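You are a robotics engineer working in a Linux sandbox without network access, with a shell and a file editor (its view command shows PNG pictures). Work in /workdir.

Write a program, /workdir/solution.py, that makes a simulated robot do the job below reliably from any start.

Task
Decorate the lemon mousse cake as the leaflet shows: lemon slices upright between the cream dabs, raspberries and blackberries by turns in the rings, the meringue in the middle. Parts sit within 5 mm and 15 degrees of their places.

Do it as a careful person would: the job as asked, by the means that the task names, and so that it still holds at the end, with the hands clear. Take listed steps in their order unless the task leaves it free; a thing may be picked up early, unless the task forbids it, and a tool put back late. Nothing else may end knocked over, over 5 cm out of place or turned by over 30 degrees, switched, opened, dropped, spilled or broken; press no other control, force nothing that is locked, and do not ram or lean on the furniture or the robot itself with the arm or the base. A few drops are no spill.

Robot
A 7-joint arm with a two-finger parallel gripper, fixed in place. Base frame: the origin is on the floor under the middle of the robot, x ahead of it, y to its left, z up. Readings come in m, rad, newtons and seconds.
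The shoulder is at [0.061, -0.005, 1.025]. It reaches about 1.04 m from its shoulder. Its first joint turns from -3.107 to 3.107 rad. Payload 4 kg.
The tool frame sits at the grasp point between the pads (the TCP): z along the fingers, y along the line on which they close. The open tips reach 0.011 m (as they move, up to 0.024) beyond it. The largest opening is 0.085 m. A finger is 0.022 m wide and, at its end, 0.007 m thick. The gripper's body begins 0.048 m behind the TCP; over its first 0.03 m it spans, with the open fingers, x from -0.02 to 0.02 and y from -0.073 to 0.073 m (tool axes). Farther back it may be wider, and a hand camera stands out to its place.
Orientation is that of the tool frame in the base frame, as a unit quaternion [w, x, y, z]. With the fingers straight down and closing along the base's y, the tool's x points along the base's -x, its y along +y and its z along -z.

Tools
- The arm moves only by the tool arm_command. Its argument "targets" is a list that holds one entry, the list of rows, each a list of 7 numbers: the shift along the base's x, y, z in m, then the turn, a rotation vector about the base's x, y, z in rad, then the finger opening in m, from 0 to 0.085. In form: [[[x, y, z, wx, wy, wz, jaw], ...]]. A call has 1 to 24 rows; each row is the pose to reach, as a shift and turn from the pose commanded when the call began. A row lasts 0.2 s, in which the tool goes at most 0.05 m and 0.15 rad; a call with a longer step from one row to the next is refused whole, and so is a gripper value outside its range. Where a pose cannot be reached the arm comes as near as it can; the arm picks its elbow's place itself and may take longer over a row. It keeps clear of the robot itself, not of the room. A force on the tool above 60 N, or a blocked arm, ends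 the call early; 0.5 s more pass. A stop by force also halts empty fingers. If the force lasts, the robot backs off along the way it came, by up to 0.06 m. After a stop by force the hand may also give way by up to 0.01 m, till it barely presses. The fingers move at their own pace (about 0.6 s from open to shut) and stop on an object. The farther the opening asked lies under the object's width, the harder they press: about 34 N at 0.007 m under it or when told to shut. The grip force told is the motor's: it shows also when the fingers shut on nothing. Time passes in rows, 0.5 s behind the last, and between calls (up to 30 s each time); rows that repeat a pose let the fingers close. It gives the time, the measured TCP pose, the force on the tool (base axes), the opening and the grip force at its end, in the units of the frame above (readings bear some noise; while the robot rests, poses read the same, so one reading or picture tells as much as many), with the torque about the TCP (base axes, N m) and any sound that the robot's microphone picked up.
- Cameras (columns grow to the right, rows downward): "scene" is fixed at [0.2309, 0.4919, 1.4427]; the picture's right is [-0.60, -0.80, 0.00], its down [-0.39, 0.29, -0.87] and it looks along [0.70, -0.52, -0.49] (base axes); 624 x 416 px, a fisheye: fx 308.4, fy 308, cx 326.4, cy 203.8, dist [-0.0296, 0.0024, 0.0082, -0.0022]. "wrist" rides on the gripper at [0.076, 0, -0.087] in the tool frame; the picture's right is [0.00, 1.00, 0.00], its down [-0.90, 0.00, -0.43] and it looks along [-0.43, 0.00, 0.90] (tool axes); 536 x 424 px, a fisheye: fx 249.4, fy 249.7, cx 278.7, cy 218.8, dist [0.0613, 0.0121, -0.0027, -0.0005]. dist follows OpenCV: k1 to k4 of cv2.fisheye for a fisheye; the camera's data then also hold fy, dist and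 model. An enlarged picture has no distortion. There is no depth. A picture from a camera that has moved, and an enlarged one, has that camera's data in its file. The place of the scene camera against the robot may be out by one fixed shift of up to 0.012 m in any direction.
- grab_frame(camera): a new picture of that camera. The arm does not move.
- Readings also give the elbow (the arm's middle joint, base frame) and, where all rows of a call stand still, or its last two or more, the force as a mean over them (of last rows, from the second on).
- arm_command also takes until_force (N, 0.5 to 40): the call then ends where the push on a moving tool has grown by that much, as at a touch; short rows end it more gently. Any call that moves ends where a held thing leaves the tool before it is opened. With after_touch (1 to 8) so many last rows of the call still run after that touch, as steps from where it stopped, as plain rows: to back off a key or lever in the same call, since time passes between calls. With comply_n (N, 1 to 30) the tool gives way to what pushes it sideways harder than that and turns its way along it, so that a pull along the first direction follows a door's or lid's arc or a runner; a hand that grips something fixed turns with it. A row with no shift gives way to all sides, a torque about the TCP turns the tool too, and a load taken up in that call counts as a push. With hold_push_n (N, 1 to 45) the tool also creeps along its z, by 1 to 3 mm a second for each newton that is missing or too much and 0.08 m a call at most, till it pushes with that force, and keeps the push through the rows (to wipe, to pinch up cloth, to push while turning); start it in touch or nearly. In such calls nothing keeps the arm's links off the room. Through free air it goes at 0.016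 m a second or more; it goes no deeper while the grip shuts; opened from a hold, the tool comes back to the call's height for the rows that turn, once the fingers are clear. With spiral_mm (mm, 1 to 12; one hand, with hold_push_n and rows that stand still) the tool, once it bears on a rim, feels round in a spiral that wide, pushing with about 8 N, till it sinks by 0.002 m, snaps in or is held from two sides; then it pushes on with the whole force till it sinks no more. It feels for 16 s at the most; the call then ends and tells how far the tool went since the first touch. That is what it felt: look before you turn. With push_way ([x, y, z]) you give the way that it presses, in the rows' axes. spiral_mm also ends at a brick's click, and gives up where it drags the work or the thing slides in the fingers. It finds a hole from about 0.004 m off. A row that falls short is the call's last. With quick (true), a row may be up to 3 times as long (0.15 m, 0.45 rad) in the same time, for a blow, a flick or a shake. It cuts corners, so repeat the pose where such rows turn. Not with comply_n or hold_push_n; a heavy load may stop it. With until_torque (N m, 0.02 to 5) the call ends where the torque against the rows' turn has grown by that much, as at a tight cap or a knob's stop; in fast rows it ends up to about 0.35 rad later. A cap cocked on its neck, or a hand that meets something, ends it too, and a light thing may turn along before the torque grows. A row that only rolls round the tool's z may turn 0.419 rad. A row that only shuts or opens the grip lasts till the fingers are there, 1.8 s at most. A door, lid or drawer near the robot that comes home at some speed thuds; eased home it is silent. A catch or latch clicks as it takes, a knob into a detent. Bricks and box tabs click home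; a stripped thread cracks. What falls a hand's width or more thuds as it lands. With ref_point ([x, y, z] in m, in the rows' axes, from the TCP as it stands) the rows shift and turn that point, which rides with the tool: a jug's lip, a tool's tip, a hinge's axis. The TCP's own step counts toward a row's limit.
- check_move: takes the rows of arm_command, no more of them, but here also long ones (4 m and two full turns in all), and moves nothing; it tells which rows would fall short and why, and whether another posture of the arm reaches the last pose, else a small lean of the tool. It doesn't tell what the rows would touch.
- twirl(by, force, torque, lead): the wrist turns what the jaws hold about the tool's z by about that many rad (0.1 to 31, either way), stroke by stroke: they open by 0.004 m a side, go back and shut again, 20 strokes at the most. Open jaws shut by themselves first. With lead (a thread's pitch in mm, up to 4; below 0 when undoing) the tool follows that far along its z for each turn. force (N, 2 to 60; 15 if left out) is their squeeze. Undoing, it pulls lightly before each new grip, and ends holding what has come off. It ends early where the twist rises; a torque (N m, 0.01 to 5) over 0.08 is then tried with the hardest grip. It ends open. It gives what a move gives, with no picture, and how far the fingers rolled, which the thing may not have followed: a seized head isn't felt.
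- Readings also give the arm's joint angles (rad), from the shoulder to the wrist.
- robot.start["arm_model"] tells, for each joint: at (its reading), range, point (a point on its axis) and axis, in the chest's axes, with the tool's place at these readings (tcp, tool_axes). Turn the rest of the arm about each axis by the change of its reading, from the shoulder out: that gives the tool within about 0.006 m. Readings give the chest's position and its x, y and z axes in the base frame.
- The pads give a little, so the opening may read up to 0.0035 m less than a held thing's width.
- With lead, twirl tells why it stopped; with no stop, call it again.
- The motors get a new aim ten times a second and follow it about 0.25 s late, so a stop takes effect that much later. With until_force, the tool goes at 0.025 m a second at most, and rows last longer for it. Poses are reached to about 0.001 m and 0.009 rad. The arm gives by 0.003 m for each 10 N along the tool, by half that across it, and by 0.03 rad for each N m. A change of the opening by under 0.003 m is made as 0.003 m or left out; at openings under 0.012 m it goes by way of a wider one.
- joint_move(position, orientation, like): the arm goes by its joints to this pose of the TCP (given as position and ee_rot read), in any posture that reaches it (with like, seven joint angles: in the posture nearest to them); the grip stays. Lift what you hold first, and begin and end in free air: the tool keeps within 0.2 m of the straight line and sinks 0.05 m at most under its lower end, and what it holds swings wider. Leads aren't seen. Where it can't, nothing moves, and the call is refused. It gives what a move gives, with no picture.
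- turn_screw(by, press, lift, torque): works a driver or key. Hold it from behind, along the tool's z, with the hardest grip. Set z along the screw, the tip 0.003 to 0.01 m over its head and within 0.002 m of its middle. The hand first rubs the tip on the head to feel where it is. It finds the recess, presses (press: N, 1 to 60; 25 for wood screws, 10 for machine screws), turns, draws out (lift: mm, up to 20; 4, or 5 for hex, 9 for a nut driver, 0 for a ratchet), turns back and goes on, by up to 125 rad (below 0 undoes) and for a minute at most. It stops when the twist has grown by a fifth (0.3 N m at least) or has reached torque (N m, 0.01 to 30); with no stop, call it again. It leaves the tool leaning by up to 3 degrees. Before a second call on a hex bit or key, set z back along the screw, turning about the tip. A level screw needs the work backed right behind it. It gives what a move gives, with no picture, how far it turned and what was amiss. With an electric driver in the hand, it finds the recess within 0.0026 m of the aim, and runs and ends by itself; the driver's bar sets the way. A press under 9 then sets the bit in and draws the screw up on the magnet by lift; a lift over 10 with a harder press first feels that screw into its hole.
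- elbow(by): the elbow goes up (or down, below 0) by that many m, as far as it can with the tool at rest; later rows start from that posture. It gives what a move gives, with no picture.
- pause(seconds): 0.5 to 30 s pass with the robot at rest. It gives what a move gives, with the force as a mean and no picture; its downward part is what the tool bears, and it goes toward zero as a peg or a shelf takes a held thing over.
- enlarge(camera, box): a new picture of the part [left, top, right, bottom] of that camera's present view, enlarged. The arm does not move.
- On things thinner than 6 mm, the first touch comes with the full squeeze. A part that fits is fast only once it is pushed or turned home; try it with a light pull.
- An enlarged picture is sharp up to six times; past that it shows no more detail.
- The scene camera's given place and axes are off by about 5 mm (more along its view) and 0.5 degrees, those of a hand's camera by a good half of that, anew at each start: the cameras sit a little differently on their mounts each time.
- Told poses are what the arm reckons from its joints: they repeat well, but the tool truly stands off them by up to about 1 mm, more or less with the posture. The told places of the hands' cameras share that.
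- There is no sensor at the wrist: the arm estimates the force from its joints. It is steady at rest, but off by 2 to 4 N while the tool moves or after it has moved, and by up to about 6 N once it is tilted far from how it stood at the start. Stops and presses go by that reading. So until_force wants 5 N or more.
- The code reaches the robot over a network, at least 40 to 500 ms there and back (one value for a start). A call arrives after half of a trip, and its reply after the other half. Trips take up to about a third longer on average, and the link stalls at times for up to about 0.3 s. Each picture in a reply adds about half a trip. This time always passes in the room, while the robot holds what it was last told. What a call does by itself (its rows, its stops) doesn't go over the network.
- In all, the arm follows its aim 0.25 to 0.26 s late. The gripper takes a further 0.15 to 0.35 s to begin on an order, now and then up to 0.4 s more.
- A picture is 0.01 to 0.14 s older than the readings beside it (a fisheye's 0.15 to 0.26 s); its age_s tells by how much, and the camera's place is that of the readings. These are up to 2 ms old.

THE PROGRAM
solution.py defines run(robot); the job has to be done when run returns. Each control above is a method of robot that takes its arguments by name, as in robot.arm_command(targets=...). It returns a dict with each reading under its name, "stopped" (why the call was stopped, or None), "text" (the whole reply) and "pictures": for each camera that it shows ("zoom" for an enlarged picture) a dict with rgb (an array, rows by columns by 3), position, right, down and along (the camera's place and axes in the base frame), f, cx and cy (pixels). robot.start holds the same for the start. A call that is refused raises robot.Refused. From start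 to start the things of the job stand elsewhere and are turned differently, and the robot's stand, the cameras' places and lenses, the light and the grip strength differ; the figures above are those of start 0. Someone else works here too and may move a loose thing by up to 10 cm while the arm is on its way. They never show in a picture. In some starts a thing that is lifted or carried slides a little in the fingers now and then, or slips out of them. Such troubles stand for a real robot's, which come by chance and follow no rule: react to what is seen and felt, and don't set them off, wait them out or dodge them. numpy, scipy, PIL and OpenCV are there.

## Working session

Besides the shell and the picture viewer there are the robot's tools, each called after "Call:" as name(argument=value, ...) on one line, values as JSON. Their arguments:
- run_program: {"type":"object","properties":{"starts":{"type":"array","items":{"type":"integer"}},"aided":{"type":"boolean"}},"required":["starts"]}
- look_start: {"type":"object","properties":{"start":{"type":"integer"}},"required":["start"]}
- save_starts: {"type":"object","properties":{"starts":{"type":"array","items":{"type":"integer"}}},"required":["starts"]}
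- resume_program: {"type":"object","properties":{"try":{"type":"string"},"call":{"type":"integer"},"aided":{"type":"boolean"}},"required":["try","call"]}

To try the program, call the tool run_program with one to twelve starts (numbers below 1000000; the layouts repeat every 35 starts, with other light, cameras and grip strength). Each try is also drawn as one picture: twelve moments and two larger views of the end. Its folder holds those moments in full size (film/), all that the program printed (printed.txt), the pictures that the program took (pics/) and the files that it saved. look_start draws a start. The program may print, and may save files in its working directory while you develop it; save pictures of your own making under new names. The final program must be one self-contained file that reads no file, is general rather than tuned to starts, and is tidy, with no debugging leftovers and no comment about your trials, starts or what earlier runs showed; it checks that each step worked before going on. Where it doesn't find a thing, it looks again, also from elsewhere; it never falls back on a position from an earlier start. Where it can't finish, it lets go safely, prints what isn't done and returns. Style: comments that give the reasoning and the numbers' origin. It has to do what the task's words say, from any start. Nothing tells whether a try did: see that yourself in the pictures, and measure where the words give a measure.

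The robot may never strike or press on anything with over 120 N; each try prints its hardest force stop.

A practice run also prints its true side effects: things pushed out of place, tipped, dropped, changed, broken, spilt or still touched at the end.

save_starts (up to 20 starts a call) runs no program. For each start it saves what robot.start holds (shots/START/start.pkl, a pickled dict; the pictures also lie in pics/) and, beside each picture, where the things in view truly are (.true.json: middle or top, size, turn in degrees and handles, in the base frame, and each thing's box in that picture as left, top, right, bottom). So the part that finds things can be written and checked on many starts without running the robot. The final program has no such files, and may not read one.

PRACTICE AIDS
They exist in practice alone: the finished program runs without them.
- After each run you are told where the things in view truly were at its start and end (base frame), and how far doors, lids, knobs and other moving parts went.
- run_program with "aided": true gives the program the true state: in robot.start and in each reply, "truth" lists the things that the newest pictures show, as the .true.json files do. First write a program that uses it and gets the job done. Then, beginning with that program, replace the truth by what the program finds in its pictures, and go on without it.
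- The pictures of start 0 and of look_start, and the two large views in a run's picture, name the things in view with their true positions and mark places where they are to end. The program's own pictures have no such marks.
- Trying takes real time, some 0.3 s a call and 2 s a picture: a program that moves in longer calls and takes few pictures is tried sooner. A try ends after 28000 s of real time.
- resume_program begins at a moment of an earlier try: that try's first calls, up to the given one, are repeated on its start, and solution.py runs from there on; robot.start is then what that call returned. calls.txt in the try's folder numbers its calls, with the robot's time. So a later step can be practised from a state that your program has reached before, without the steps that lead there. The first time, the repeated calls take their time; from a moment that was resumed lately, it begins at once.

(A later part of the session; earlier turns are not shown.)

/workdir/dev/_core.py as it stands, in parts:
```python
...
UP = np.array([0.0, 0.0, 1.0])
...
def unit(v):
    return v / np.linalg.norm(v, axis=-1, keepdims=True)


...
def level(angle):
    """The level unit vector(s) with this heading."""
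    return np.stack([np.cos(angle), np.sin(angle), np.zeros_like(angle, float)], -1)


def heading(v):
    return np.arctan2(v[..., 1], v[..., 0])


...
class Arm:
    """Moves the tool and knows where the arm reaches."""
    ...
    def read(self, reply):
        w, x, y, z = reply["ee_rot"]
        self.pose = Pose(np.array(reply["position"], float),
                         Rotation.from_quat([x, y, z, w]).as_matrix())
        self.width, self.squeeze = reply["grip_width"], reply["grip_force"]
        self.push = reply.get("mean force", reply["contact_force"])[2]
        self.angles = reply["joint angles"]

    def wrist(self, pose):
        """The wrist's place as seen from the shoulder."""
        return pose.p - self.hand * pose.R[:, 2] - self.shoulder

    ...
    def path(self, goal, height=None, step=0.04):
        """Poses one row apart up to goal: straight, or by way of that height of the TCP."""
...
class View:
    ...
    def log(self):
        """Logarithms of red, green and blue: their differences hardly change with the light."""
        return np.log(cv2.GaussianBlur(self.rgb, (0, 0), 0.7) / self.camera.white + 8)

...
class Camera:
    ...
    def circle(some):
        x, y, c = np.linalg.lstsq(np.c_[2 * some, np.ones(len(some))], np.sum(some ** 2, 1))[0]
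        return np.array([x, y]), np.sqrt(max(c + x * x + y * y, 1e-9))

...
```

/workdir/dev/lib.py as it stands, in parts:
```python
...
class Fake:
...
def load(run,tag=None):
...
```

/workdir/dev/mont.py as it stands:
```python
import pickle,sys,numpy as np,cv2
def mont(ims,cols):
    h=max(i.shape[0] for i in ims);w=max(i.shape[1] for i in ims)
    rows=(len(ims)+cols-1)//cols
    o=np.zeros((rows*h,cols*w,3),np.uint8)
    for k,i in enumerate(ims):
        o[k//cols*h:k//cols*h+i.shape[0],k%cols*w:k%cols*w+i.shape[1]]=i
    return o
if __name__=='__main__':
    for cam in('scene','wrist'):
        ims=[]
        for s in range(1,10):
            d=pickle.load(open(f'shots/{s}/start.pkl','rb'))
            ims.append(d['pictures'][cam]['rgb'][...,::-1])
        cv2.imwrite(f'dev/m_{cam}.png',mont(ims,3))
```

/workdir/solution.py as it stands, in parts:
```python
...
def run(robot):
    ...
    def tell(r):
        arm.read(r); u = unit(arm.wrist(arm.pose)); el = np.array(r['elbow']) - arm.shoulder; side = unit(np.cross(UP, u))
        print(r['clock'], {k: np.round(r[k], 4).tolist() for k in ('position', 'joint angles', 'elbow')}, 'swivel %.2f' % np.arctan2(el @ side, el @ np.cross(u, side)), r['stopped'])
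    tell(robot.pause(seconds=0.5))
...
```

```bash
cd /workdir/dev; cat src/80_plan.py; cat src/10_base.py; cat build.sh final.sh; ls
```

```text
# ------------------------------------------------------------------ planning

HOVER = 0.04   # the last stretch down to a part or a place, and the first one up from it
STROKE = 0.07  # a push that takes a slice from the middle of the rack to beyond its side


def backed_off(hand, by):
    """The hand raised in the plane of its pads, so that they slide off a part without a push."""
    closing = hand.R[:, 1]
    return hand.shifted(by * unit(UP - closing[2] * closing))


@lru_cache
def spins(kind):
    """The turns about its own axis after which a part is the same to hand and eye."""
    return [Pose(np.zeros(3), turn(way * UP)) for way in around(2 if kind is SLICE else 24)]


@lru_cache
def holds(kind):
    """The ways to hold a kind of part, as (cost, the part in the tool frame), cheapest first."""
    options = []
    for grip, pitch in product(kind.grips, np.radians(np.arange(-126, 127, 6))):
        bites = enumerate(grip.bites)
        for rotation, (rank, bite), along in product(grip.turns, bites, grip.alongs):
            R = tool_axes(0.0, pitch).T @ turn(rotation)
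            pose = Pose([along, 0, tip_depth(grip.width) - bite] - grip.waist * R[:, 2], R)
            cost = grip.cost + 0.5 * abs(pitch) + 0.08 * rank ** 2 + 40 * abs(along)
            options.append((cost, Part(kind, pose, grip)))
    return sorted(options, key=lambda option: option[0])


class Planner:
    """Chooses poses of the hand that the arm reaches with ease and that keep clear of things.

    Costs are in about the same measure as Arm.strain: 1 is awkward, 0.1 hardly matters.
    """

    def __init__(self, arm, camera, world):
        self.arm, self.camera, self.world = arm, camera, world
        self.troubles = 0  # in a row; the more there are, the more unlike the last the next try is
        self.detours = 0   # how often parts have been set aside since one was last placed
        self.random = np.random.default_rng(0)

    def whim(self):
        return 0.3 * np.clip(self.troubles - 1, 0, 3) * self.random.random()

    def room(self, hand, blocks, openings=None):
        """The hand's distance from things, with the fingers at these openings or as they are."""
        points = hand_points(*openings or [round(self.arm.opening, 3)])
        return self.world.clearance(hand(points), blocks)

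    def viewpoint(self, target, eyes, swings=(0, 0.5, -0.5, 1, -1), back=0.2):
        """A pose with the camera at one of the eyes, which are (cost, point) pairs.

        The target should show about back rad from the tool's axis, towards the fingers: these
        come into the picture at 0.58 rad, and its far border is at -0.43 rad.
        """
        blocks, options = self.world.blocks(), []
        for cost, eye in eyes:
            sight = target + np.outer(np.linspace(0.055, 0.2, 20), unit(eye - target))
            cost += self.whim() + 4 * (self.world.clearance(sight, blocks) < 0.005)
            for swing, pitch in product(swings, np.arange(-0.2, 0.7, 0.1)):
                R = tool_axes(heading(eye - self.arm.shoulder) + swing, pitch)
                x, y, z = (target - eye) @ R
                hand = Pose(eye - R @ self.camera.mount.p, R)
                if -0.2 < np.arctan2(-x, z) < 0.48 and abs(np.arctan2(y, z)) < 0.6:
                    options.append((cost + self.arm.strain(hand) + 0.1 * abs(swing)
                                    + 0.4 * abs(np.arctan2(-x, z) - back)
                                    + 0.4 * abs(np.arctan2(y, z)), hand))
        for cost, hand in sorted(options, key=lambda option: option[0]):
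            if cost < np.inf and self.room(hand, blocks) > 0.025:
                return hand
        raise Trouble("there is no place to look from")

    def route(self, goal, held=None):
        """The lowest path up, across and down that keeps 15 mm from things, or what its ends keep.

        It crosses above the cake's height everywhere, as the cake may be moved meanwhile.
        """
        points, blocks = hand_points(round(self.arm.opening, 3)), self.world.blocks()
        if held:
            points = np.vstack([points, held.points])

        def room(hand):
            return self.world.clearance(hand(points), blocks)

        wanted = min(0.015, room(self.arm.aim) - 0.001, room(goal) - 0.001)
        for height in self.world.cake.p[2] + np.arange(0.07, 0.36, 0.02):
            if all(room(hand) > wanted for hand in self.arm.path(goal, height, step=0.015)):
                return self.arm.path(goal, height, step=0.03 if held else 0.04)
        raise Trouble("there is no clear way")

    def best_hand(self, options, openings, blocks, bound=np.inf):
        """Of (cost, hand) pairs for taking or letting go, the best one below bound."""
        rated = []
        for cost, hand in options:
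            # A hand that leans over 60 degrees, or 37 sideways, lies on the table with its bulk.
            if cost < bound and hand.R[2, 2] < -0.5 and abs(hand.R[2, 1]) < 0.6:
                rated.append((cost + abs(hand.R[2, 1]) + self.arm.strain(hand) + self.whim(), hand))
        # The tips touch a table 0.9 mm later than the model has it, so 0 still leaves room.
        least = 0 if self.troubles < 3 else -0.001
        best = bound, None
        for cost, hand in sorted(rated, key=lambda option: option[0]):
            if cost >= best[0]:
                break
            below = self.room(hand, blocks, openings)
            if below > least and self.arm.strain(backed_off(hand, HOVER)) < np.inf:
                beside = min(self.room(backed_off(hand, by), blocks, openings)
                             for by in (0.006, HOVER))
                if beside > least + 0.001:
                    cost += 50 * max(0, 0.003 - below) + 100 * max(0, 0.006 - beside)
                    best = cheapest([best, (cost + 3 * (below < 0), hand)])
        return best if best[1] else (np.inf, None)

    def onto_cake(self, held, place, blocks, bound=np.inf):
        """The best hand for letting the held part go over its place."""
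        goal = self.world.cake * place.pose
        return self.best_hand(
            [(60 * (drop - DROPS[0]), (goal * spin).shifted(drop * UP) * held.pose.inverse())
             for spin, drop in product(spins(held.kind), DROPS)],
            (held.grip.width, held.grip.free), blocks, bound)

    def sites(self, near, blocks):
        """Frames on bare table as (cost, further cost if a part lies there along y, frame).

        To stand up a part that lies, the hand has to lean over its top by 50 degrees.
        """
        sites = []
        for spot, way in product(self.world.spots, around(12)):
            hand = Pose(spot + 0.035 * UP, tool_axes(way - QUARTER, 0.9))  # 13 mm above its grip
            later = self.arm.strain(hand)
            if later == np.inf or self.room(hand, blocks, (0.06,)) < 0.013:
                later = 5
            sites.append((0.5 * gap(spot, near), later, Pose(spot, turn(way * UP))))
        return sites

    def onto_table(self, held, sites, blocks, bound=np.inf):
        """The best hand for standing the held part on the table, or else for laying it there."""
        if held.kind is SLICE:
            rests = [(0, np.eye(3)), *((3, tilted(-QUARTER, 0.0) @ s.R) for s in spins(SLICE))]
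        else:
            # A berry rights itself from up to 40 degrees (its foot's radius over its middle's
            # height). Tipping it this way brings the hand nearer to the plumb line.
            spin = turn(-heading(np.sign(held.axis[0]) * held.pose.R[1]) * UP)
            rests = [(cost, tilted(-lean, 0.0) @ spin)
                     for cost, lean in ((0, 0), (0.15, 0.2), (0.4, 0.4), (3, QUARTER))]
        options, openings = [], (held.grip.width, held.grip.free)
        for cost, R in rests:
            hand = Pose(-(held.kind.body @ R.T)[:, 2].min() * UP, R) * held.pose.inverse()
            drop = max(DROPS[0], 0.001 - hand(hand_points(*openings))[:, 2].min())
            if drop <= held.grip.fall:
                hand = hand.shifted(drop * UP)
                options += [(cost + 60 * drop + far + later * (cost > 1), frame * hand)
                            for far, later, frame in sites]
        return self.best_hand(options, openings, blocks, bound)

    def grasp(self, part, place):
        """The hand at the part, its grip, and whether the part can go straight to its place."""
        blocks, sites = self.world.blocks(), None
        # By way of the table the part can be taken anew, but that is a second chance to drop it.
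        anew = 10.0
        for cost, held in holds(part.kind):
            if cost < anew:
                anew = min(anew, cost + self.onto_cake(held, place, blocks, anew - cost)[0])
        ways = [(False, anew + 0.15 + self.detours)]
        # The lean of a round part that has fallen is known too roughly for the straight way.
        if part.upright or part.kind is SLICE:
            ways.insert(0, (True, 0))
        best = np.inf, None
        for (direct, detour), (cost, held) in product(ways, holds(part.kind)):
            if detour + cost < best[0]:
                take, hand = self.best_hand(
                    [(detour + cost, part.pose * spin * held.pose.inverse())
                     for spin in spins(part.kind)],
                    (held.grip.wide, held.grip.width), blocks, best[0])
                if hand and direct:
                    leave, _ = self.onto_cake(held, place, blocks, best[0] - take)
                elif hand:
                    sites = sites or self.sites(part.middle, blocks)
                    leave, _ = self.onto_table(held, sites, blocks, best[0] - take)
                if hand:
                    best = cheapest([best, (take + leave, (hand, held.grip, direct))])
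        if best[1]: say('grasp', best[1][2], 'grip', part.kind.grips.index(best[1][1]), 'cost', best[0], 'anew', anew, 'held', (best[1][0].inverse() * part.pose).p * 1e3, 'lean', np.degrees(angle_between(best[1][0].R[:, 2], -UP)))  #DBG
        return best[1]

    def push(self, part):
        """The two ends of a level stroke with which shut fingers push the part into the open."""
        world, blocks, options = self.world, self.world.blocks(), []
        ways = around(24) + heading(part.pose.R[:, 0])
        for way in np.r_[ways, around(2) + heading(world.rack.R[:, 1])] if world.rack else ways:
            end = part.middle + STROKE * level(way)
            track = np.vstack(np.linspace(part.points, part.points + end - part.middle, 12))
            # It may slide along what it touches. One that is shut in a pocket is 5.5 mm deep.
            graze = -world.clearance(track, blocks)
            if graze < 0.0042 and world.on_top(2 * end - part.middle):
                cost = 300 * graze + 20 * gap(world.spots, end).min(initial=0.2) + self.whim()
                options += [(cost + 0.5 * pitch + 50 * abs(aside), way, yaw, pitch, aside)
                            for yaw, pitch, aside in product(around(4), (0, 0.35, 0.7),
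                                                             mm(0, 3, -3, 6, -6))]
        fingertips = hand_points(0.0)[hand_points(0.0)[:, 2] > 0]
        best = np.inf, None
        for cost, way, yaw, pitch, aside in sorted(options):
            # In this frame the stroke goes along x, and the fingertips begin 4 mm behind the part.
            frame = Pose(np.r_[part.middle[:2], world.table], turn(way * UP))
            body, R = frame.inverse()(part.points), tool_axes(yaw, pitch)
            x, y, z = R @ fingertips.T
            lowest = z < z.min() + 0.001
            start = [body[:, 0].min() - x.max() - 0.004, aside - y[lowest].mean(), -z.min()]
            for height in np.arange(0.0015, body[:, 2].max(), 0.0015):
                hand = Pose(start + height * UP, R)
                stroke = [frame * hand.shifted([by, 0, 0]) for by in np.linspace(0, STROKE, 8)]
                # How much of the part, in square mm as seen along the stroke, the fingertips meet.
                met = cv2.intersectConvexConvex(*(cv2.convexHull(np.float32(points[:, 1:] * 1000))
                                                  for points in (body, hand(fingertips))))[0]
                ends = stroke[0], stroke[-1]
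                total = cost + 100 * height + max(0, 2 - met / 40) + sum(map(self.arm.strain, ends))
                if met < 8 or total >= best[0]:
                    break
                if all(self.room(pose, blocks, (0.0,)) > 0.001 for pose in stroke):
                    best = total, ends
                    info = np.degrees([way, yaw, pitch]), aside, height, met  #DBG
        if best[1]: say('push', best[0], *info)  #DBG
        return best[1]

from contextlib import suppress
from dataclasses import dataclass
from functools import cached_property, lru_cache
from itertools import product

import cv2
import numpy as np
from numpy.lib.stride_tricks import sliding_window_view
from scipy import ndimage
from scipy.spatial.transform import Rotation

UP = np.array([0.0, 0.0, 1.0])


class Trouble(Exception):
    """A step did not go as planned; the job looks again and tries anew."""


def cheapest(options):
    """Of (cost, thing) pairs the cheapest."""
    return min(options, key=lambda option: option[0], default=(np.inf, None))


def unit(v):
    return v / np.linalg.norm(v, axis=-1, keepdims=True)


def wrap(angle):
    return (angle + np.pi) % (2 * np.pi) - np.pi


def level(angle):
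    """The level unit vector(s) with this heading."""
    return np.stack([np.cos(angle), np.sin(angle), np.zeros_like(angle, float)], -1)


def heading(v):
    return np.arctan2(v[..., 1], v[..., 0])


def gap(a, b):
    """The distance of two points as seen from above."""
    return np.linalg.norm((a - b)[..., :2], axis=-1)


def angle_between(a, b):
    return np.arccos(np.clip(a @ b, -1, 1))


def turn(rotvec):
    return Rotation.from_rotvec(rotvec).as_matrix()


def rotvec(matrix):
    return Rotation.from_matrix(matrix).as_rotvec()


def around(count):
    return np.arange(count) * 2 * np.pi / count


def tool_axes(psi, pitch=0.0):
    """Fingers down, camera towards heading psi; pitch swings the tips towards the camera."""
    ahead = level(psi)
    x = np.cos(pitch) * ahead + np.sin(pitch) * UP
    z = np.sin(pitch) * ahead - np.cos(pitch) * UP
    return np.column_stack([x, np.cross(z, x), z])


@dataclass
class Pose:
    p: np.ndarray
    R: np.ndarray

    def __call__(self, points):
        return points @ self.R.T + self.p

    def __mul__(self, other):
        return Pose(self(other.p), self.R @ other.R)

    def inverse(self):
        return Pose(-self.R.T @ self.p, self.R.T)

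    def shifted(self, by):
        return Pose(self.p + by, self.R)

    def nudged(self, step):
        """Shifted by step[:3] and turned about its own origin by step[3:]."""
        return Pose(self.p + step[:3], turn(step[3:]) @ self.R)


#!/bin/bash
# build.sh extra... : concatenates the sources, the extra files and the harness into solution.py
cd /workdir/dev; cat src/*.py "$@" harness.py > ../solution.py; python -c "import ast;ast.parse(open('/workdir/solution.py').read())"
#!/bin/bash
# final.sh : the sources without their debug lines
cd /workdir/dev; cat src/*.py | grep -v '#DBG$' | python -c "
import sys,re
s=sys.stdin.read().rstrip('\n')+'\n'; s=re.sub(r'\n{4,}','\n\n\n',s); open('/workdir/solution.py','w').write(s)
import ast; ast.parse(s)"
_core.py
a.png
b.png
base.py
berries.pkl
brief.py
build.sh
collect.py
drops.py
e1.py
e2.py
e3.py
e4.py
e5.py
e6.py
ed.py
final.sh
harness.py
judge.py
lib.py
lint.py
m.py
m_scene.png
m_wrist.png
mk_surv.py
mont.py
mounts.pkl
mset.pkl
py
qbase.py
score.py
slides.py
src
src_018
src_022
src_025
src_028
src_031
src_032
src_034
surv.pkl
t1.py
t2.py
t_aside.py
t_br.py
t_br2.py
t_cake.py
t_cal.py
t_chain.py
t_chg.py
t_cmd.py
t_cnt.py
t_dist.py
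t_dist2.py
t_edge.py
t_end.py
t_f.py
t_f2.py
t_face.py
t_find.py
t_h.py
t_hand.py
t_hov.py
t_hov2.py
t_insp.py
t_insp2.py
t_insp3.py
t_insp4.py
t_insp5.py
t_leaf.py
t_m.py
t_mer.py
t_mer2.py
t_ms.py
t_mset.py
t_p.py
t_plan.py
t_prof.py
t_push.py
t_r33.py
t_s.py
t_side.py
t_side2.py
t_slip.py
t_spots.py
t_spots2.py
t_swiv.py
t_t.py
t_tip.py
t_v.py
t_x.py
tab.py
x_drop.py
x_drop2.py
x_drop3.py
x_drop4.py
x_drop5.py
x_drop6.py
x_drop7.py
x_stuck.py
x_touch.py
```

```bash
cd /workdir; ls runs | tail -30; cat runs/036_start70028/printed.txt | head -40; sed -n 150,175p runs/036_start70028/calls.txt | cut -c1-260
```

```text
034_start2119
034_start2122
034_start2123
034_start2130
035_start35001
035_start35002
035_start35004
035_start35005
035_start35007
035_start35010
035_start35012
035_start35013
035_start35014
035_start35016
035_start35020
035_start35024
036_start70008
036_start70021
036_start70025
036_start70026
036_start70027
036_start70028
036_start70029
036_start70030
036_start70031
036_start70032
036_start70033
036_start70034
037_start70028
038_start70028
Looking again: a move ended early: stopped in row 3: the force on the tool changed by as much as was asked; the commanded pose now lies on the row's line, as far along as the tool got
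Looking again: a move ended early: out of reach
Looking again: a move ended early: out of reach
Looking again: a move ended early: out of reach
Looking again: a move ended early: out of reach
Looking again: a move ended early: out of reach
Looking again: a move ended early: out of reach
Looking again: a move ended early: out of reach
Looking again: a move ended early: out of reach
Looking again: a move ended early: out of reach
Looking again: a move ended early: out of reach
Looking again: a move ended early: out of reach
Looking again: a move ended early: out of reach
Looking again: a move ended early: out of reach
Looking again: a move ended early: out of reach
Looking again: a move ended early: out of reach
Looking again: a move ended early: out of reach
Looking again: a move ended early: out of reach
Looking again: a move ended early: out of reach
Looking again: a move ended early: out of reach
Looking again: a move ended early: out of reach
Looking again: a move ended early: out of reach
Looking again: a move ended early: out of reach
Looking again: a move ended early: out of reach
Looking again: a move ended early: out of reach
Looking again: a move ended early: out of reach
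Looking again: a move ended early: out of reach
Looking again: a move ended early: out of reach
Looking again: a move ended early: out of reach
Looking again: a move ended early: out of reach
Looking again: a move ended early: out of reach
Looking again: a move ended early: out of reach
Looking again: a move ended early: out of reach
Looking again: a move ended early: out of reach
Looking again: a move ended early: out of reach
Looking again: a move ended early: out of reach
Looking again: a move ended early: out of reach
Looking again: a move ended early: out of reach
Looking again: a move ended early: out of reach
Looking again: a move ended early: out of reach
150 280.7 s arm_command
151 282.2 s arm_command
152 283.7 s arm_command
153 285.2 s arm_command
154 287.2 s arm_command
155 291.2 s arm_command
156 291.7 s enlarge
157 295.2 s arm_command
158 295.6 s enlarge
159 297.2 s arm_command
160 298.3 s arm_command
161 299.4 s arm_command
162 300.6 s arm_command
163 301.7 s arm_command
164 302.9 s arm_command
165 304.0 s arm_command
166 305.1 s arm_command
167 306.2 s arm_command
168 307.3 s arm_command
169 308.5 s arm_command
170 309.6 s arm_command
171 310.7 s arm_command
172 311.9 s arm_command
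173 313.0 s arm_command
174 314.1 s arm_command
175 315.2 s arm_command
```

```bash
cd /workdir; cat runs/037_start70028/printed.txt | cut -c1-700; echo ------; cat runs/038_start70028/printed.txt | cut -c1-600; cat dev/harness.py; cat dev/t_swiv.py; cat dev/lib.py | head -60
```

```text
{'position': [0.398, 0.304, 0.943], 'joint angles': [1.922, 0.593, 1.208, 2.004, -0.089, 0.579, -0.965], 'elbow': [-0.014, 0.229, 1.37]} True
{'position': [0.398, 0.304, 0.943], 'joint angles': [1.922, 0.593, 1.208, 2.004, -0.089, 0.579, -0.967], 'elbow': [-0.014, 0.229, 1.37]}
[0, 0, 0.04] would fall short: row 1 (row 1: the arm would meet the robot's body; short by 0.04 m and 0.0 rad; another posture of the arm reaches the last pose)
[-0.02, -0.02, 0.03] would fall short: row 1 (row 1: the arm would meet the robot's body; short by 0.041 m and 0.0 rad; another posture of the arm reaches the last pose)
[0.03, 0.03, 0] every row is in reach
clock: 301.0
position: [0.398, 0.3045, 0.9431]
ee_rot: [0.028, 0.954, -0.077, 0.288]
contact_force: [-0.9, -0.3, -0.6]
ft_torque: [-0.13, -0.16, -0.19]
grip_width: 0.0139
grip_force: 0.1
joint angles: [1.922, 0.593, 1.208, 2.004, -0.089, 0.579, -0.967]
elbow: [-0.014, 0.229, 1.3701]
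out of reach, approached as far as the arm can: row 1 (row 1: the arm would meet the robot's body; short by 0.03 m and 0.0 rad)
joints allow a turn about the tool's z of: [0.0, 0.0]
chest position: [0.0001, -0.0, 1.0247]
chest axes: [[1.0, 0.0, 0.0], [0.0, 1.0, 0.0], [0.0, 0.0, 1.0]]
------
298.6 {'position': [0.398, 0.3045, 0.9431], 'joint angles': [1.922, 0.593, 1.208, 2.004, -0.089, 0.579, -0.967], 'elbow': [-0.014, 0.229, 1.3701]} swivel 0.62 None
299.8 {'position': [0.398, 0.3045, 0.9432], 'joint angles': [1.922, 0.593, 1.208, 2.004, -0.089, 0.579, -0.967], 'elbow': [-0.014, 0.229, 1.3701]} swivel 0.62 None
701] | chest position: [0.0001, -0.0, 1.0247] | chest axes: [[1.0, 0.0, 0.0], [0.0, 1.0, 0.0], [0.0, 0.0, 1.0]]
301.1 {'position': [0.398, 0.3045, 0.9431], 'joint angles': [1.922, 0.593, 1.208, 2.004, -0.089, 0.579, -0.967], 'elbow': [-0.014, 0.229, 1.3701]} swivel 0.62 None
701] | out of reach, approached as far as the arm can: row 1 | chest position: [0.0001, -0.0, 1.0247] | chest axes: [[1.0, 0.0, 0.0], [0.0, 1.0, 0.0], [0.0, 0.0, 1.0]]
302.4 {'position': [0.3981, 0.3045, 0.9432], 'joint angles': [1.922, 0.593, 1.208, 2.004, -0.089, 0.579, -0.967], 'elbow': [-0.014, 0.229, 1.3701]} swivel 0.62 None
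701] | out of reach, approached as far as the arm can: row 1 | chest position: [0.0001, -0.0, 1.0247] | chest axes: [[1.0, 0.0, 0.0], [0.0, 1.0, 0.0], [0.0, 0.0, 1.0]]
303.5 {'position': [0.398, 0.3045, 0.9432], 'joint angles': [1.922, 0.593, 1.208, 2.004, -0.089, 0.579, -0.967], 'elbow': [-0.014, 0.229, 1.3701]} swivel 0.62 None

# ---- development harness (never part of the final file)
import pickle as _pk, time as _time, traceback as _tb
_LOG = []; _OUT = []
def say(*a):
    _OUT.append('[%s %.0f] ' % (_Rec.n, _Rec.clock) + ' '.join(str(np.round(x, 4)) if isinstance(x, (np.ndarray, float)) else str(x) for x in a))
def err(part):
    """estimate minus truth of the part's centre, mm, and the true tilt"""
    T = [t for t in (_Rec.truth or []) if part.kind.name in t['name'] and 'rack' not in t['name']]
    if not T: return '-'
    H = {'meringue': .032, 'lemon slice': .025, 'raspberry': .021, 'blackberry': .025}[part.kind.name]
    c = part.pose(H / 2 * UP); t = min(T, key=lambda t: np.linalg.norm(t['centre'] - c))
    return 'err %s t%s' % (np.round((c - t['centre']) * 1e3, 1), t['tilt'])
def report(job):
    for p in PLACES: say('final', p.kind.name, p in job.world.placed, err(p.moved(job.world.cake)))
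class _Rec:
    n = 0; clock = 0; tag = ''; kind = ''; truth = {}
    def __init__(s, r):
        s._r = r; s.start = r.start; s.Refused = r.Refused
        _LOG.append(dict(call='start', n=0, reply={k: v for k, v in r.start.items()}))
    def __getattr__(s, name):
        f = getattr(s._r, name)
        def g(**kw):
            r = f(**kw); _Rec.n += 1; _Rec.clock = r.get('clock', _Rec.clock)
            if r.get('truth') is not None: _Rec.truth = r['truth']
            rr = dict(r)
            if rr.get('pictures'):
                rr['pictures'] = {k: {a: b for a, b in v.items() if a != 'rgb'} for k, v in r['pictures'].items()}
            _LOG.append(dict(call=name, n=_Rec.n, kw=kw, reply=rr, tag=_Rec.tag))
            return r
        return g
_main = run
def run(robot):
    try: _main(_Rec(robot))
    except Exception: say(_tb.format_exc()); print(_tb.format_exc()[-600:])
    finally:
        _pk.dump(_LOG, open('log.pkl', 'wb')); open('out.txt', 'w').write('\n'.join(_OUT) + '\n')
from lib import *
rows=[]
for r in sorted(glob.glob('/workdir/runs/03[134]*')+glob.glob('/workdir/runs/02[5-8]*')):
    if not os.path.exists(r+'/log.pkl'): continue
    L=pickle.load(open(r+'/log.pkl','rb')); f=Fake(); f.start=L[0]['reply']; arm=Arm(f); S=[]
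    for e in L:
        rep=e['reply']
        if 'elbow' not in rep or 'grip_width' not in rep: continue
        arm.read(rep); w=unit(arm.wrist(arm.pose)); el=np.array(rep['elbow'])-arm.shoulder
        side=unit(np.cross(UP,w)); top=np.cross(w,side)
        S.append((np.arctan2(el@side,el@top), wrap(arm.angles[0]-heading(w)),el@side))
    S=np.array(S); rows.append(S[10:])
    print(r[14:],'swivel start %.2f'%S[0,0],'range',S[10:,0].min().round(2),S[10:,0].max().round(2),'med',np.median(S[:,0]).round(2)) if np.abs(S[10:,0]).max()>0.55 else None
A=np.vstack(rows); print(len(rows),np.percentile(A[:,0],[0,1,10,50,90,99,100]), [np.mean(np.abs(A[:,0])>t).round(3) for t in (.2,.3,.4,.5)])
import glob, pickle, os, sys
import numpy as np, cv2
_src=''.join(open(f).read() for f in sorted(glob.glob('/workdir/dev/src/*.py')))
_h=open('/workdir/dev/harness.py').read(); open('/workdir/dev/_core.py','w').write(_src+_h[:_h.index('_main = run')])
sys.path.insert(0,'/workdir/dev')
from _core import *
import _core
from mont import mont
np.set_printoptions(precision=4,suppress=True,linewidth=170)
class Fake:
    Refused=Exception
def load(run,tag=None):
    L=pickle.load(open(f'/workdir/runs/{run}/log.pkl','rb'))
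    r=Fake(); r.start=L[0]['reply']; arm=Arm(r); cam=Camera(r,arm); V=[]
    files=iter(sorted((f for f in glob.glob(f'/workdir/runs/{run}/pics/*.png') if not os.path.basename(f).startswith('000')),key=lambda f:int(os.path.basename(f).split('_')[0])))
    for e in L[1:]:
        rep=e['reply']
        if 'grip_width' in rep: arm.read(rep)
        for k,p in (rep.get('pictures') or {}).items():
            f=next(files,None)
            if f is None or tag and not e['tag'].startswith(tag): continue
            p=dict(p); p['rgb']=cv2.imread(f)[...,::-1]
            v=cam.view(p); v.tag=e['tag']; v.truth=rep.get('truth'); v.n=e['n']; v.run=run; v.file=f; v.armpose=arm.pose; V.append(v)
    return cam,V
def bgr(v): return np.ascontiguousarray(v.rgb[...,::-1]).astype(np.uint8)
def show(ims,cols,f=1.0,out='/workdir/dev/a.png'):
    m=mont(ims,cols); cv2.imwrite(out,cv2.resize(m,None,fx=f,fy=f,interpolation=cv2.INTER_AREA))
def dots(im,px,c=(0,0,255),r=1):
    for p in np.reshape(px,(-1,2)):
        if np.all(np.abs(p)<5000): cv2.circle(im,tuple(np.int32(np.round(p*16))),r*16,c,-1,cv2.LINE_AA,4)
    return im
def thing(v,name): return [t for t in v.truth if name in t['name']]
def old(run,kind='fisheye'):
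    L=pickle.load(open(f'/workdir/runs/{run}/log.pkl','rb'))
    r=Fake(); r.start=pickle.load(open('/workdir/shots/0/start.pkl','rb')); arm=Arm(r); cam=Camera(r,arm); V=[]
    for e in L:
        if (e['pic'].get('model')=='fisheye')==(kind=='fisheye'):
            v=View(e['pic'],cam,e['w']); v.truth=e['truth']; v.run=run; V.append(v)
    return cam,V
def ready(run):
    cam,V=load(run); C=[v for v in V if v.tag=='cake']; T=[v for v in V if v.tag=='tips'][1]
    cake=calibrate(cam,find_cake(V[0]),C[1:3],T)
    for v in V:
        for k in('log','yellow','warm','purple','free'): v.__dict__.pop(k,None)
    return cam,V,cake
def jet(x,a,b): return cv2.applyColorMap(np.uint8(np.clip((x-a)*255/(b-a),0,255)),cv2.COLORMAP_JET)

def job_views(run,tags=None):
    """views of a job run, with the camera calibrated as the job did"""
    L=pickle.load(open(f'/workdir/runs/{run}/log.pkl','rb'))
    r=Fake(); r.start=L[0]['reply']; arm=Arm(r); cam=Camera(r,arm); V=[]
    files=iter(sorted((f for f in glob.glob(f'/workdir/runs/{run}/pics/*.png') if not os.path.basename(f).startswith('000')),key=lambda f:int(os.path.basename(f).split('_')[0])))
    for e in L[1:]:
        rep=e['reply']
        if 'grip_width' in rep: arm.read(rep)
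        for k,p in (rep.get('pictures') or {}).items():
            f=next(files,None); keep=f and (not tags or e['tag'].startswith(tuple(tags)+('cake','tips')))
            p=dict(p); p['rgb']=cv2.imread(f)[...,::-1] if keep else np.zeros((2,2,3))
            v=cam.view(p)
            if keep: v.tag=e['tag']; v.truth=rep.get('truth'); v.n=e['n']; v.run=run; v.file=f; v.armpose=arm.pose; v.dbg=e.get('dbg'); V.append(v)
```

```bash
cd /workdir/dev; cat > t_swiv2.py <<'E'
from lib import *
import re
rows=[]; msgs={}
for r in sorted(glob.glob('/workdir/runs/0[23]*')):
    if not os.path.exists(r+'/log.pkl'): continue
    L=pickle.load(open(r+'/log.pkl','rb')); f=Fake(); f.start=L[0]['reply']
    try: arm=Arm(f)
    except Exception: continue
    for e in L:
        rep=e['reply']
        if 'elbow' not in rep or 'grip_width' not in rep: continue
        arm.read(rep); w=unit(arm.wrist(arm.pose)); el=np.array(rep['elbow'])-arm.shoulder
        side=unit(np.cross(UP,w)); top=np.cross(w,side)
        rows.append((*el,np.arctan2(el@side,el@top),np.linalg.norm(arm.wrist(arm.pose)),heading(w)))
        m=re.search(r'out of reach[^\n]*',rep.get('text',''))
        if m: msgs.setdefault(r[14:],[]).append((e['n'],m.group(0)[:170],np.round(el,2)))
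A=np.array(rows); print(len(A))
for k,v in msgs.items(): print(k,len(v),v[0])
im=np.full((800,800,3),255,np.uint8)
for x,y,z,s,d,h in A:
    c=cv2.applyColorMap(np.uint8([[np.clip((z-0.1)/0.35*255,0,255)]]),cv2.COLORMAP_JET)[0,0].tolist()
    cv2.circle(im,(int(400-y*900),int(400-x*900)),1,c,-1)
cv2.circle(im,(400,400),5,(0,0,0),-1); cv2.circle(im,(int(400-0.234*900),int(400+0.075*900)),7,(255,0,255),2)
cv2.circle(im,(int(400-0.497*900*.8),int(400-0.17*900*.8)),7,(0,0,0),2)
cv2.imwrite('a.png',im)
E
./py t_swiv2.py; ls ../runs/036_start70028/ ../runs/036_start70028/film
```

```text
30951
020_start4 2 (371, "out of reach, approached as far as the arm can: row 10 (row 10: the arm would meet the robot's body; short by 0.013 m and 0.017 rad)", array([-0.06, -0.19,  0.37]))
037_start70028 2 (0, "out of reach, approached as far as the arm can: row 1 (row 1: the arm would meet the robot's body; short by 0.014 m and 0.07 rad)", array([-0.08,  0.23,  0.35]))
038_start70028 4 (0, "out of reach, approached as far as the arm can: row 1 (row 1: the arm would meet the robot's body; short by 0.014 m and 0.07 rad)", array([-0.08,  0.23,  0.35]))
../runs/036_start70028/:
calls.txt
film
film.png
pics
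printed.txt
solution.py

../runs/036_start70028/film:
00_0s.png
01_18s.png
02_49s.png
03_69s.png
04_88s.png
05_110s.png
06_143s.png
07_171s.png
08_203s.png
09_240s.png
10_297s.png
11_344s.png
```

View /workdir/dev/a.png

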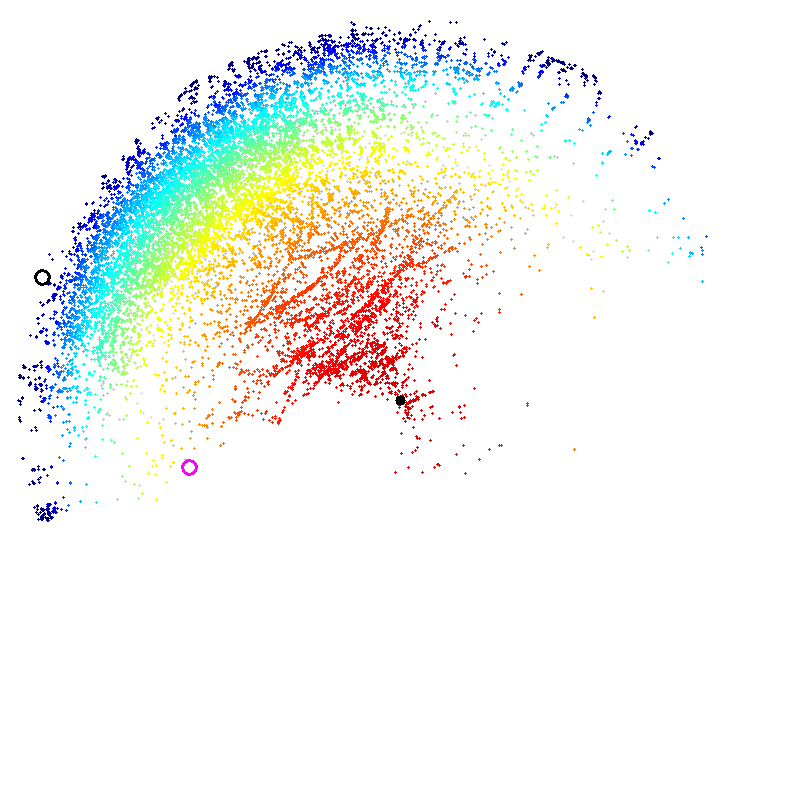

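View /workdir/runs/036_start70028/film/11_344s.png

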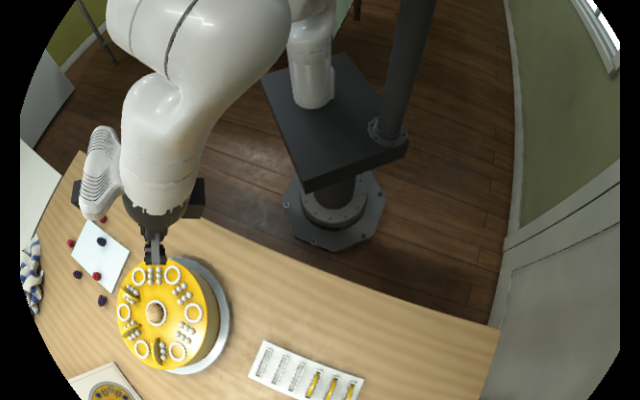

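```bash
cd /workdir/dev; cat > t_swiv3.py <<'E'
from lib import *
for r in sorted(glob.glob('/workdir/runs/034*')):
    L=pickle.load(open(r+'/log.pkl','rb')); f=Fake(); f.start=L[0]['reply']; arm=Arm(f); S=[]; mx=(0,)
    for e in L:
        rep=e['reply']
        if 'elbow' in rep and 'grip_width' in rep:
            arm.read(rep); w=unit(arm.wrist(arm.pose)); el=np.array(rep['elbow'])-arm.shoulder
            side=unit(np.cross(UP,w)); sw=np.arctan2(el@side,el@np.cross(w,side))
        if e['call']=='grab_frame' and e['tag']=='survey': S.append(sw)
    print(r[18:],' '.join('%d'%(100*s) for s in S))
E
./py t_swiv3.py
```

```text
start2100 -18 -18 -18 -26 -19 -30 -32 -32 -21 -19 -16 -15 -15 -14 -5 -3 -2 -2 0 -1
start2103 -8 -8 -9 -10 -1 -12 -15 -20 -20 -21 -14 -19 -27 -23 -22 -17 -23 -23
start2106 0 -1 -2 -7 -18 -30 -39 -43 -65 -69 -74 -76 -52 -57 -66 -61 -65
start2109 20 22 21 10 -1 -18 -27 -27 -16 -25 -26 -21 -2 0 1 0 1
start2111 -2 -2 -5 -13 -20 -30 -34 -41 -44 -48 -51 -50 -53 -37 -40 -44 -46
start2115 37 18 23 16 13 12 2 -1 -2 -2 -1 1 0 1 2 1 1 1 1
start2117 16 18 17 19 20 -23 -26 -29 -44 -67 -66 -47 -50 -49 -44 -48 -41 -53 -54 -62 -64 -65
start2118 11 11 11 12 -18 -30 -33 -36 -29 -26 -30 -26 -12 -12 -13 -11 -12
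start2119 -41 -39 -39 -39 -42 -57 -60 -79 -79 -68 -70 -72 -73 -72 -72 -66 -69 -70 -86
start2122 -3 -4 -4 -12 -10 -22 -29 -33 -28 -26 -21 -27 -15 -16 -18 -18 -18
start2123 5 7 9 9 12 2 0 -2 0 3 4 5 10 7 7 7 6 8
start2130 -21 -15 -17 -24 -24 -38 -34 -33 -47 -45 -63 -66 -44 -50 -52 -55 -61 -54 -55 -56 -59
```

```bash
cd /workdir/dev; cat > x_stuck.py <<'E'


def run(robot):
    w = robot._r.start['grip_width']; arm = Arm(robot)
    def tell(r):
        arm.read(r); u = unit(arm.wrist(arm.pose)); el = np.array(r['elbow']) - arm.shoulder; side = unit(np.cross(UP, u))
        print(r['clock'], {k: np.round(r[k], 4).tolist() for k in ('position', 'joint angles', 'elbow')}, 'swivel %.2f' % np.arctan2(el @ side, el @ np.cross(u, side)), r['stopped'], 'SHORT' if 'out of reach' in r['text'] else '')
    tell(robot.pause(seconds=0.5))
    out = level(heading(arm.wrist(arm.pose))); side = np.cross(UP, out)
    for name, d, rv in [('out1', .01*out, 0*UP), ('out2', .02*out, 0*UP), ('out4', .04*out, 0*UP), ('outup', .02*out+.035*UP, 0*UP), ('outup2', .03*out+.03*UP, 0*UP), ('left', .04*side, 0*UP), ('right', -.04*side, 0*UP), ('down', -.04*UP, 0*UP), ('straighten', 0*UP, .12*side), ('str+up', .03*UP, .12*side)]:
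        r = robot.check_move(targets=[[[*map(float, d), *map(float, rv), w]]]); print(name, r['text'][:110].replace('\n', '|'), [k for k in r if k not in ('text',)] if name == 'out1' else '')
    tell(robot.arm_command(targets=[[[*map(float, .04*out), 0, 0, 0, w]] * 2]))
    for by in (0.2, 0.2, 0.01):
        tell(robot.elbow(by=by))
    tell(robot.arm_command(targets=[[[0, 0, 0.03 * k, 0, 0, 0, w] for k in (1, 2, 3, 4)]]))
    tell(robot.elbow(by=0.2))
E
./build.sh x_stuck.py
```

```text
(no output)
```

Call:
resume_program(try="036_start70028", call=159)

```text
start 70028: the program ran to its end; ended at 313 s after 17 calls; force stops 0; side effects: none; picture: runs/039_start70028/film.png
truly, at the start (base frame, m): lemon mousse cake middle [0.496, 0.383, 0.784], turned -105.0 degrees; lemon slice middle [0.357, 0.517, 0.76], turned -135.0 degrees; lemon slice middle [0.336, 0.538, 0.76], turned -135.0 degrees; lemon slice middle [0.314, 0.56, 0.76], turned -135.0 degrees; lemon slice middle [0.292, 0.582, 0.76], turned -135.0 degrees; lemon slice middle [0.27, 0.604, 0.76], turned -135.0 degrees; lemon slice middle [0.248, 0.626, 0.76], turned -135.0 degrees; raspberry middle [0.687, 0.247, 0.759], turned 50.0 degrees; blackberry middle [0.689, 0.305, 0.75], turned 137.0 degrees; raspberry middle [0.787, 0.13, 0.75], turned 50.0 degrees; blackberry middle [0.657, 0.172, 0.761], turned 142.0 degrees; raspberry middle [0.656, 0.108, 0.751], turned -168.0 degrees; blackberry middle [0.765, 0.221, 0.753], turned 91.0 degrees; toasted meringue middle [0.733, 0.175, 0.764], turned 135.0 degrees; fruit slice rack middle [0.303, 0.571, 0.748], turned -45.0 degrees
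truly, at the end (base frame, m): lemon mousse cake middle [0.496, 0.383, 0.784], turned -105.0 degrees; lemon slice middle [0.561, 0.401, 0.83], turned -165.0 degrees; lemon slice middle [0.513, 0.449, 0.83], turned -105.0 degrees; lemon slice middle [0.544, 0.336, 0.83], turned 135.0 degrees; lemon slice middle [0.292, 0.582, 0.76], turned -135.0 degrees; lemon slice middle [0.27, 0.604, 0.76], turned -135.0 degrees; lemon slice middle [0.248, 0.626, 0.76], turned -135.0 degrees; raspberry middle [0.687, 0.247, 0.759], turned 50.0 degrees; blackberry middle [0.689, 0.305, 0.75], turned 137.0 degrees; raspberry middle [0.787, 0.13, 0.75], turned 50.0 degrees; blackberry middle [0.657, 0.172, 0.761], turned 142.0 degrees; raspberry middle [0.656, 0.108, 0.751], turned -168.0 degrees; blackberry middle [0.765, 0.221, 0.753], turned 91.0 degrees; toasted meringue middle [0.497, 0.384, 0.834], turned 167.0 degrees; fruit slice rack middle [0.303, 0.571, 0.748], turned -45.0 degrees; china berry board middle [0.684, 0.19, 0.744], turned -45.0 degrees
298.6 {'position': [0.398, 0.3045, 0.9431], 'joint angles': [1.922, 0.593, 1.208, 2.004, -0.089, 0.579, -0.967], 'elbow': [-0.014, 0.229, 1.3701]} swivel 0.62 None 
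out1 every row is in reach ['stopped', 'every row is in reach', 'pictures']
out2 every row is in reach 
out4 every row is in reach 
outup would fall short: row 1 (row 1: the arm would meet the robot's body; short by 0.024 m and 0.0 rad; another pos 
outup2 every row is in reach 
left would fall short: row 1 (row 1: the arm would meet the robot's body; short by 0.039 m and 0.0 rad; another pos 
right every row is in reach 
down every row is in reach 
straighten every row is in reach 
str+up every row is in reach 
304.2 {'position': [0.4159, 0.3401, 0.9437], 'joint angles': [1.84, 0.651, 1.138, 1.874, -0.126, 0.642, -0.962], 'elbow': [0.0, 0.2529, 1.356]} swivel 0.64 None 
306.9 {'position': [0.4161, 0.3404, 0.9438], 'joint angles': [1.445, 0.457, 0.478, 1.861, 0.534, 0.719, -1.573], 'elbow': [0.0901, 0.1861, 1.4011]} swivel 0.21 None SHORT
308.1 {'position': [0.4161, 0.3405, 0.9438], 'joint angles': [1.445, 0.457, 0.478, 1.861, 0.532, 0.719, -1.571], 'elbow': [0.0901, 0.1861, 1.4011]} swivel 0.21 None SHORT
309.4 {'position': [0.4161, 0.3405, 0.9438], 'joint angles': [1.445, 0.457, 0.478, 1.861, 0.532, 0.719, -1.571], 'elbow': [0.0901, 0.1861, 1.4011]} swivel 0.21 None 
311.2 {'position': [0.4157, 0.3405, 1.0637], 'joint angles': [1.431, 0.298, 0.442, 1.639, 0.482, 1.058, -1.381], 'elbow': [0.084, 0.124, 1.4261]} swivel 0.15 None 
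312.4 {'position': [0.4157, 0.3406, 1.0637], 'joint angles': [1.431, 0.298, 0.442, 1.637, 0.482, 1.058, -1.381], 'elbow': [0.0829, 0.124, 1.426]} swivel 0.15 None SHORT
```

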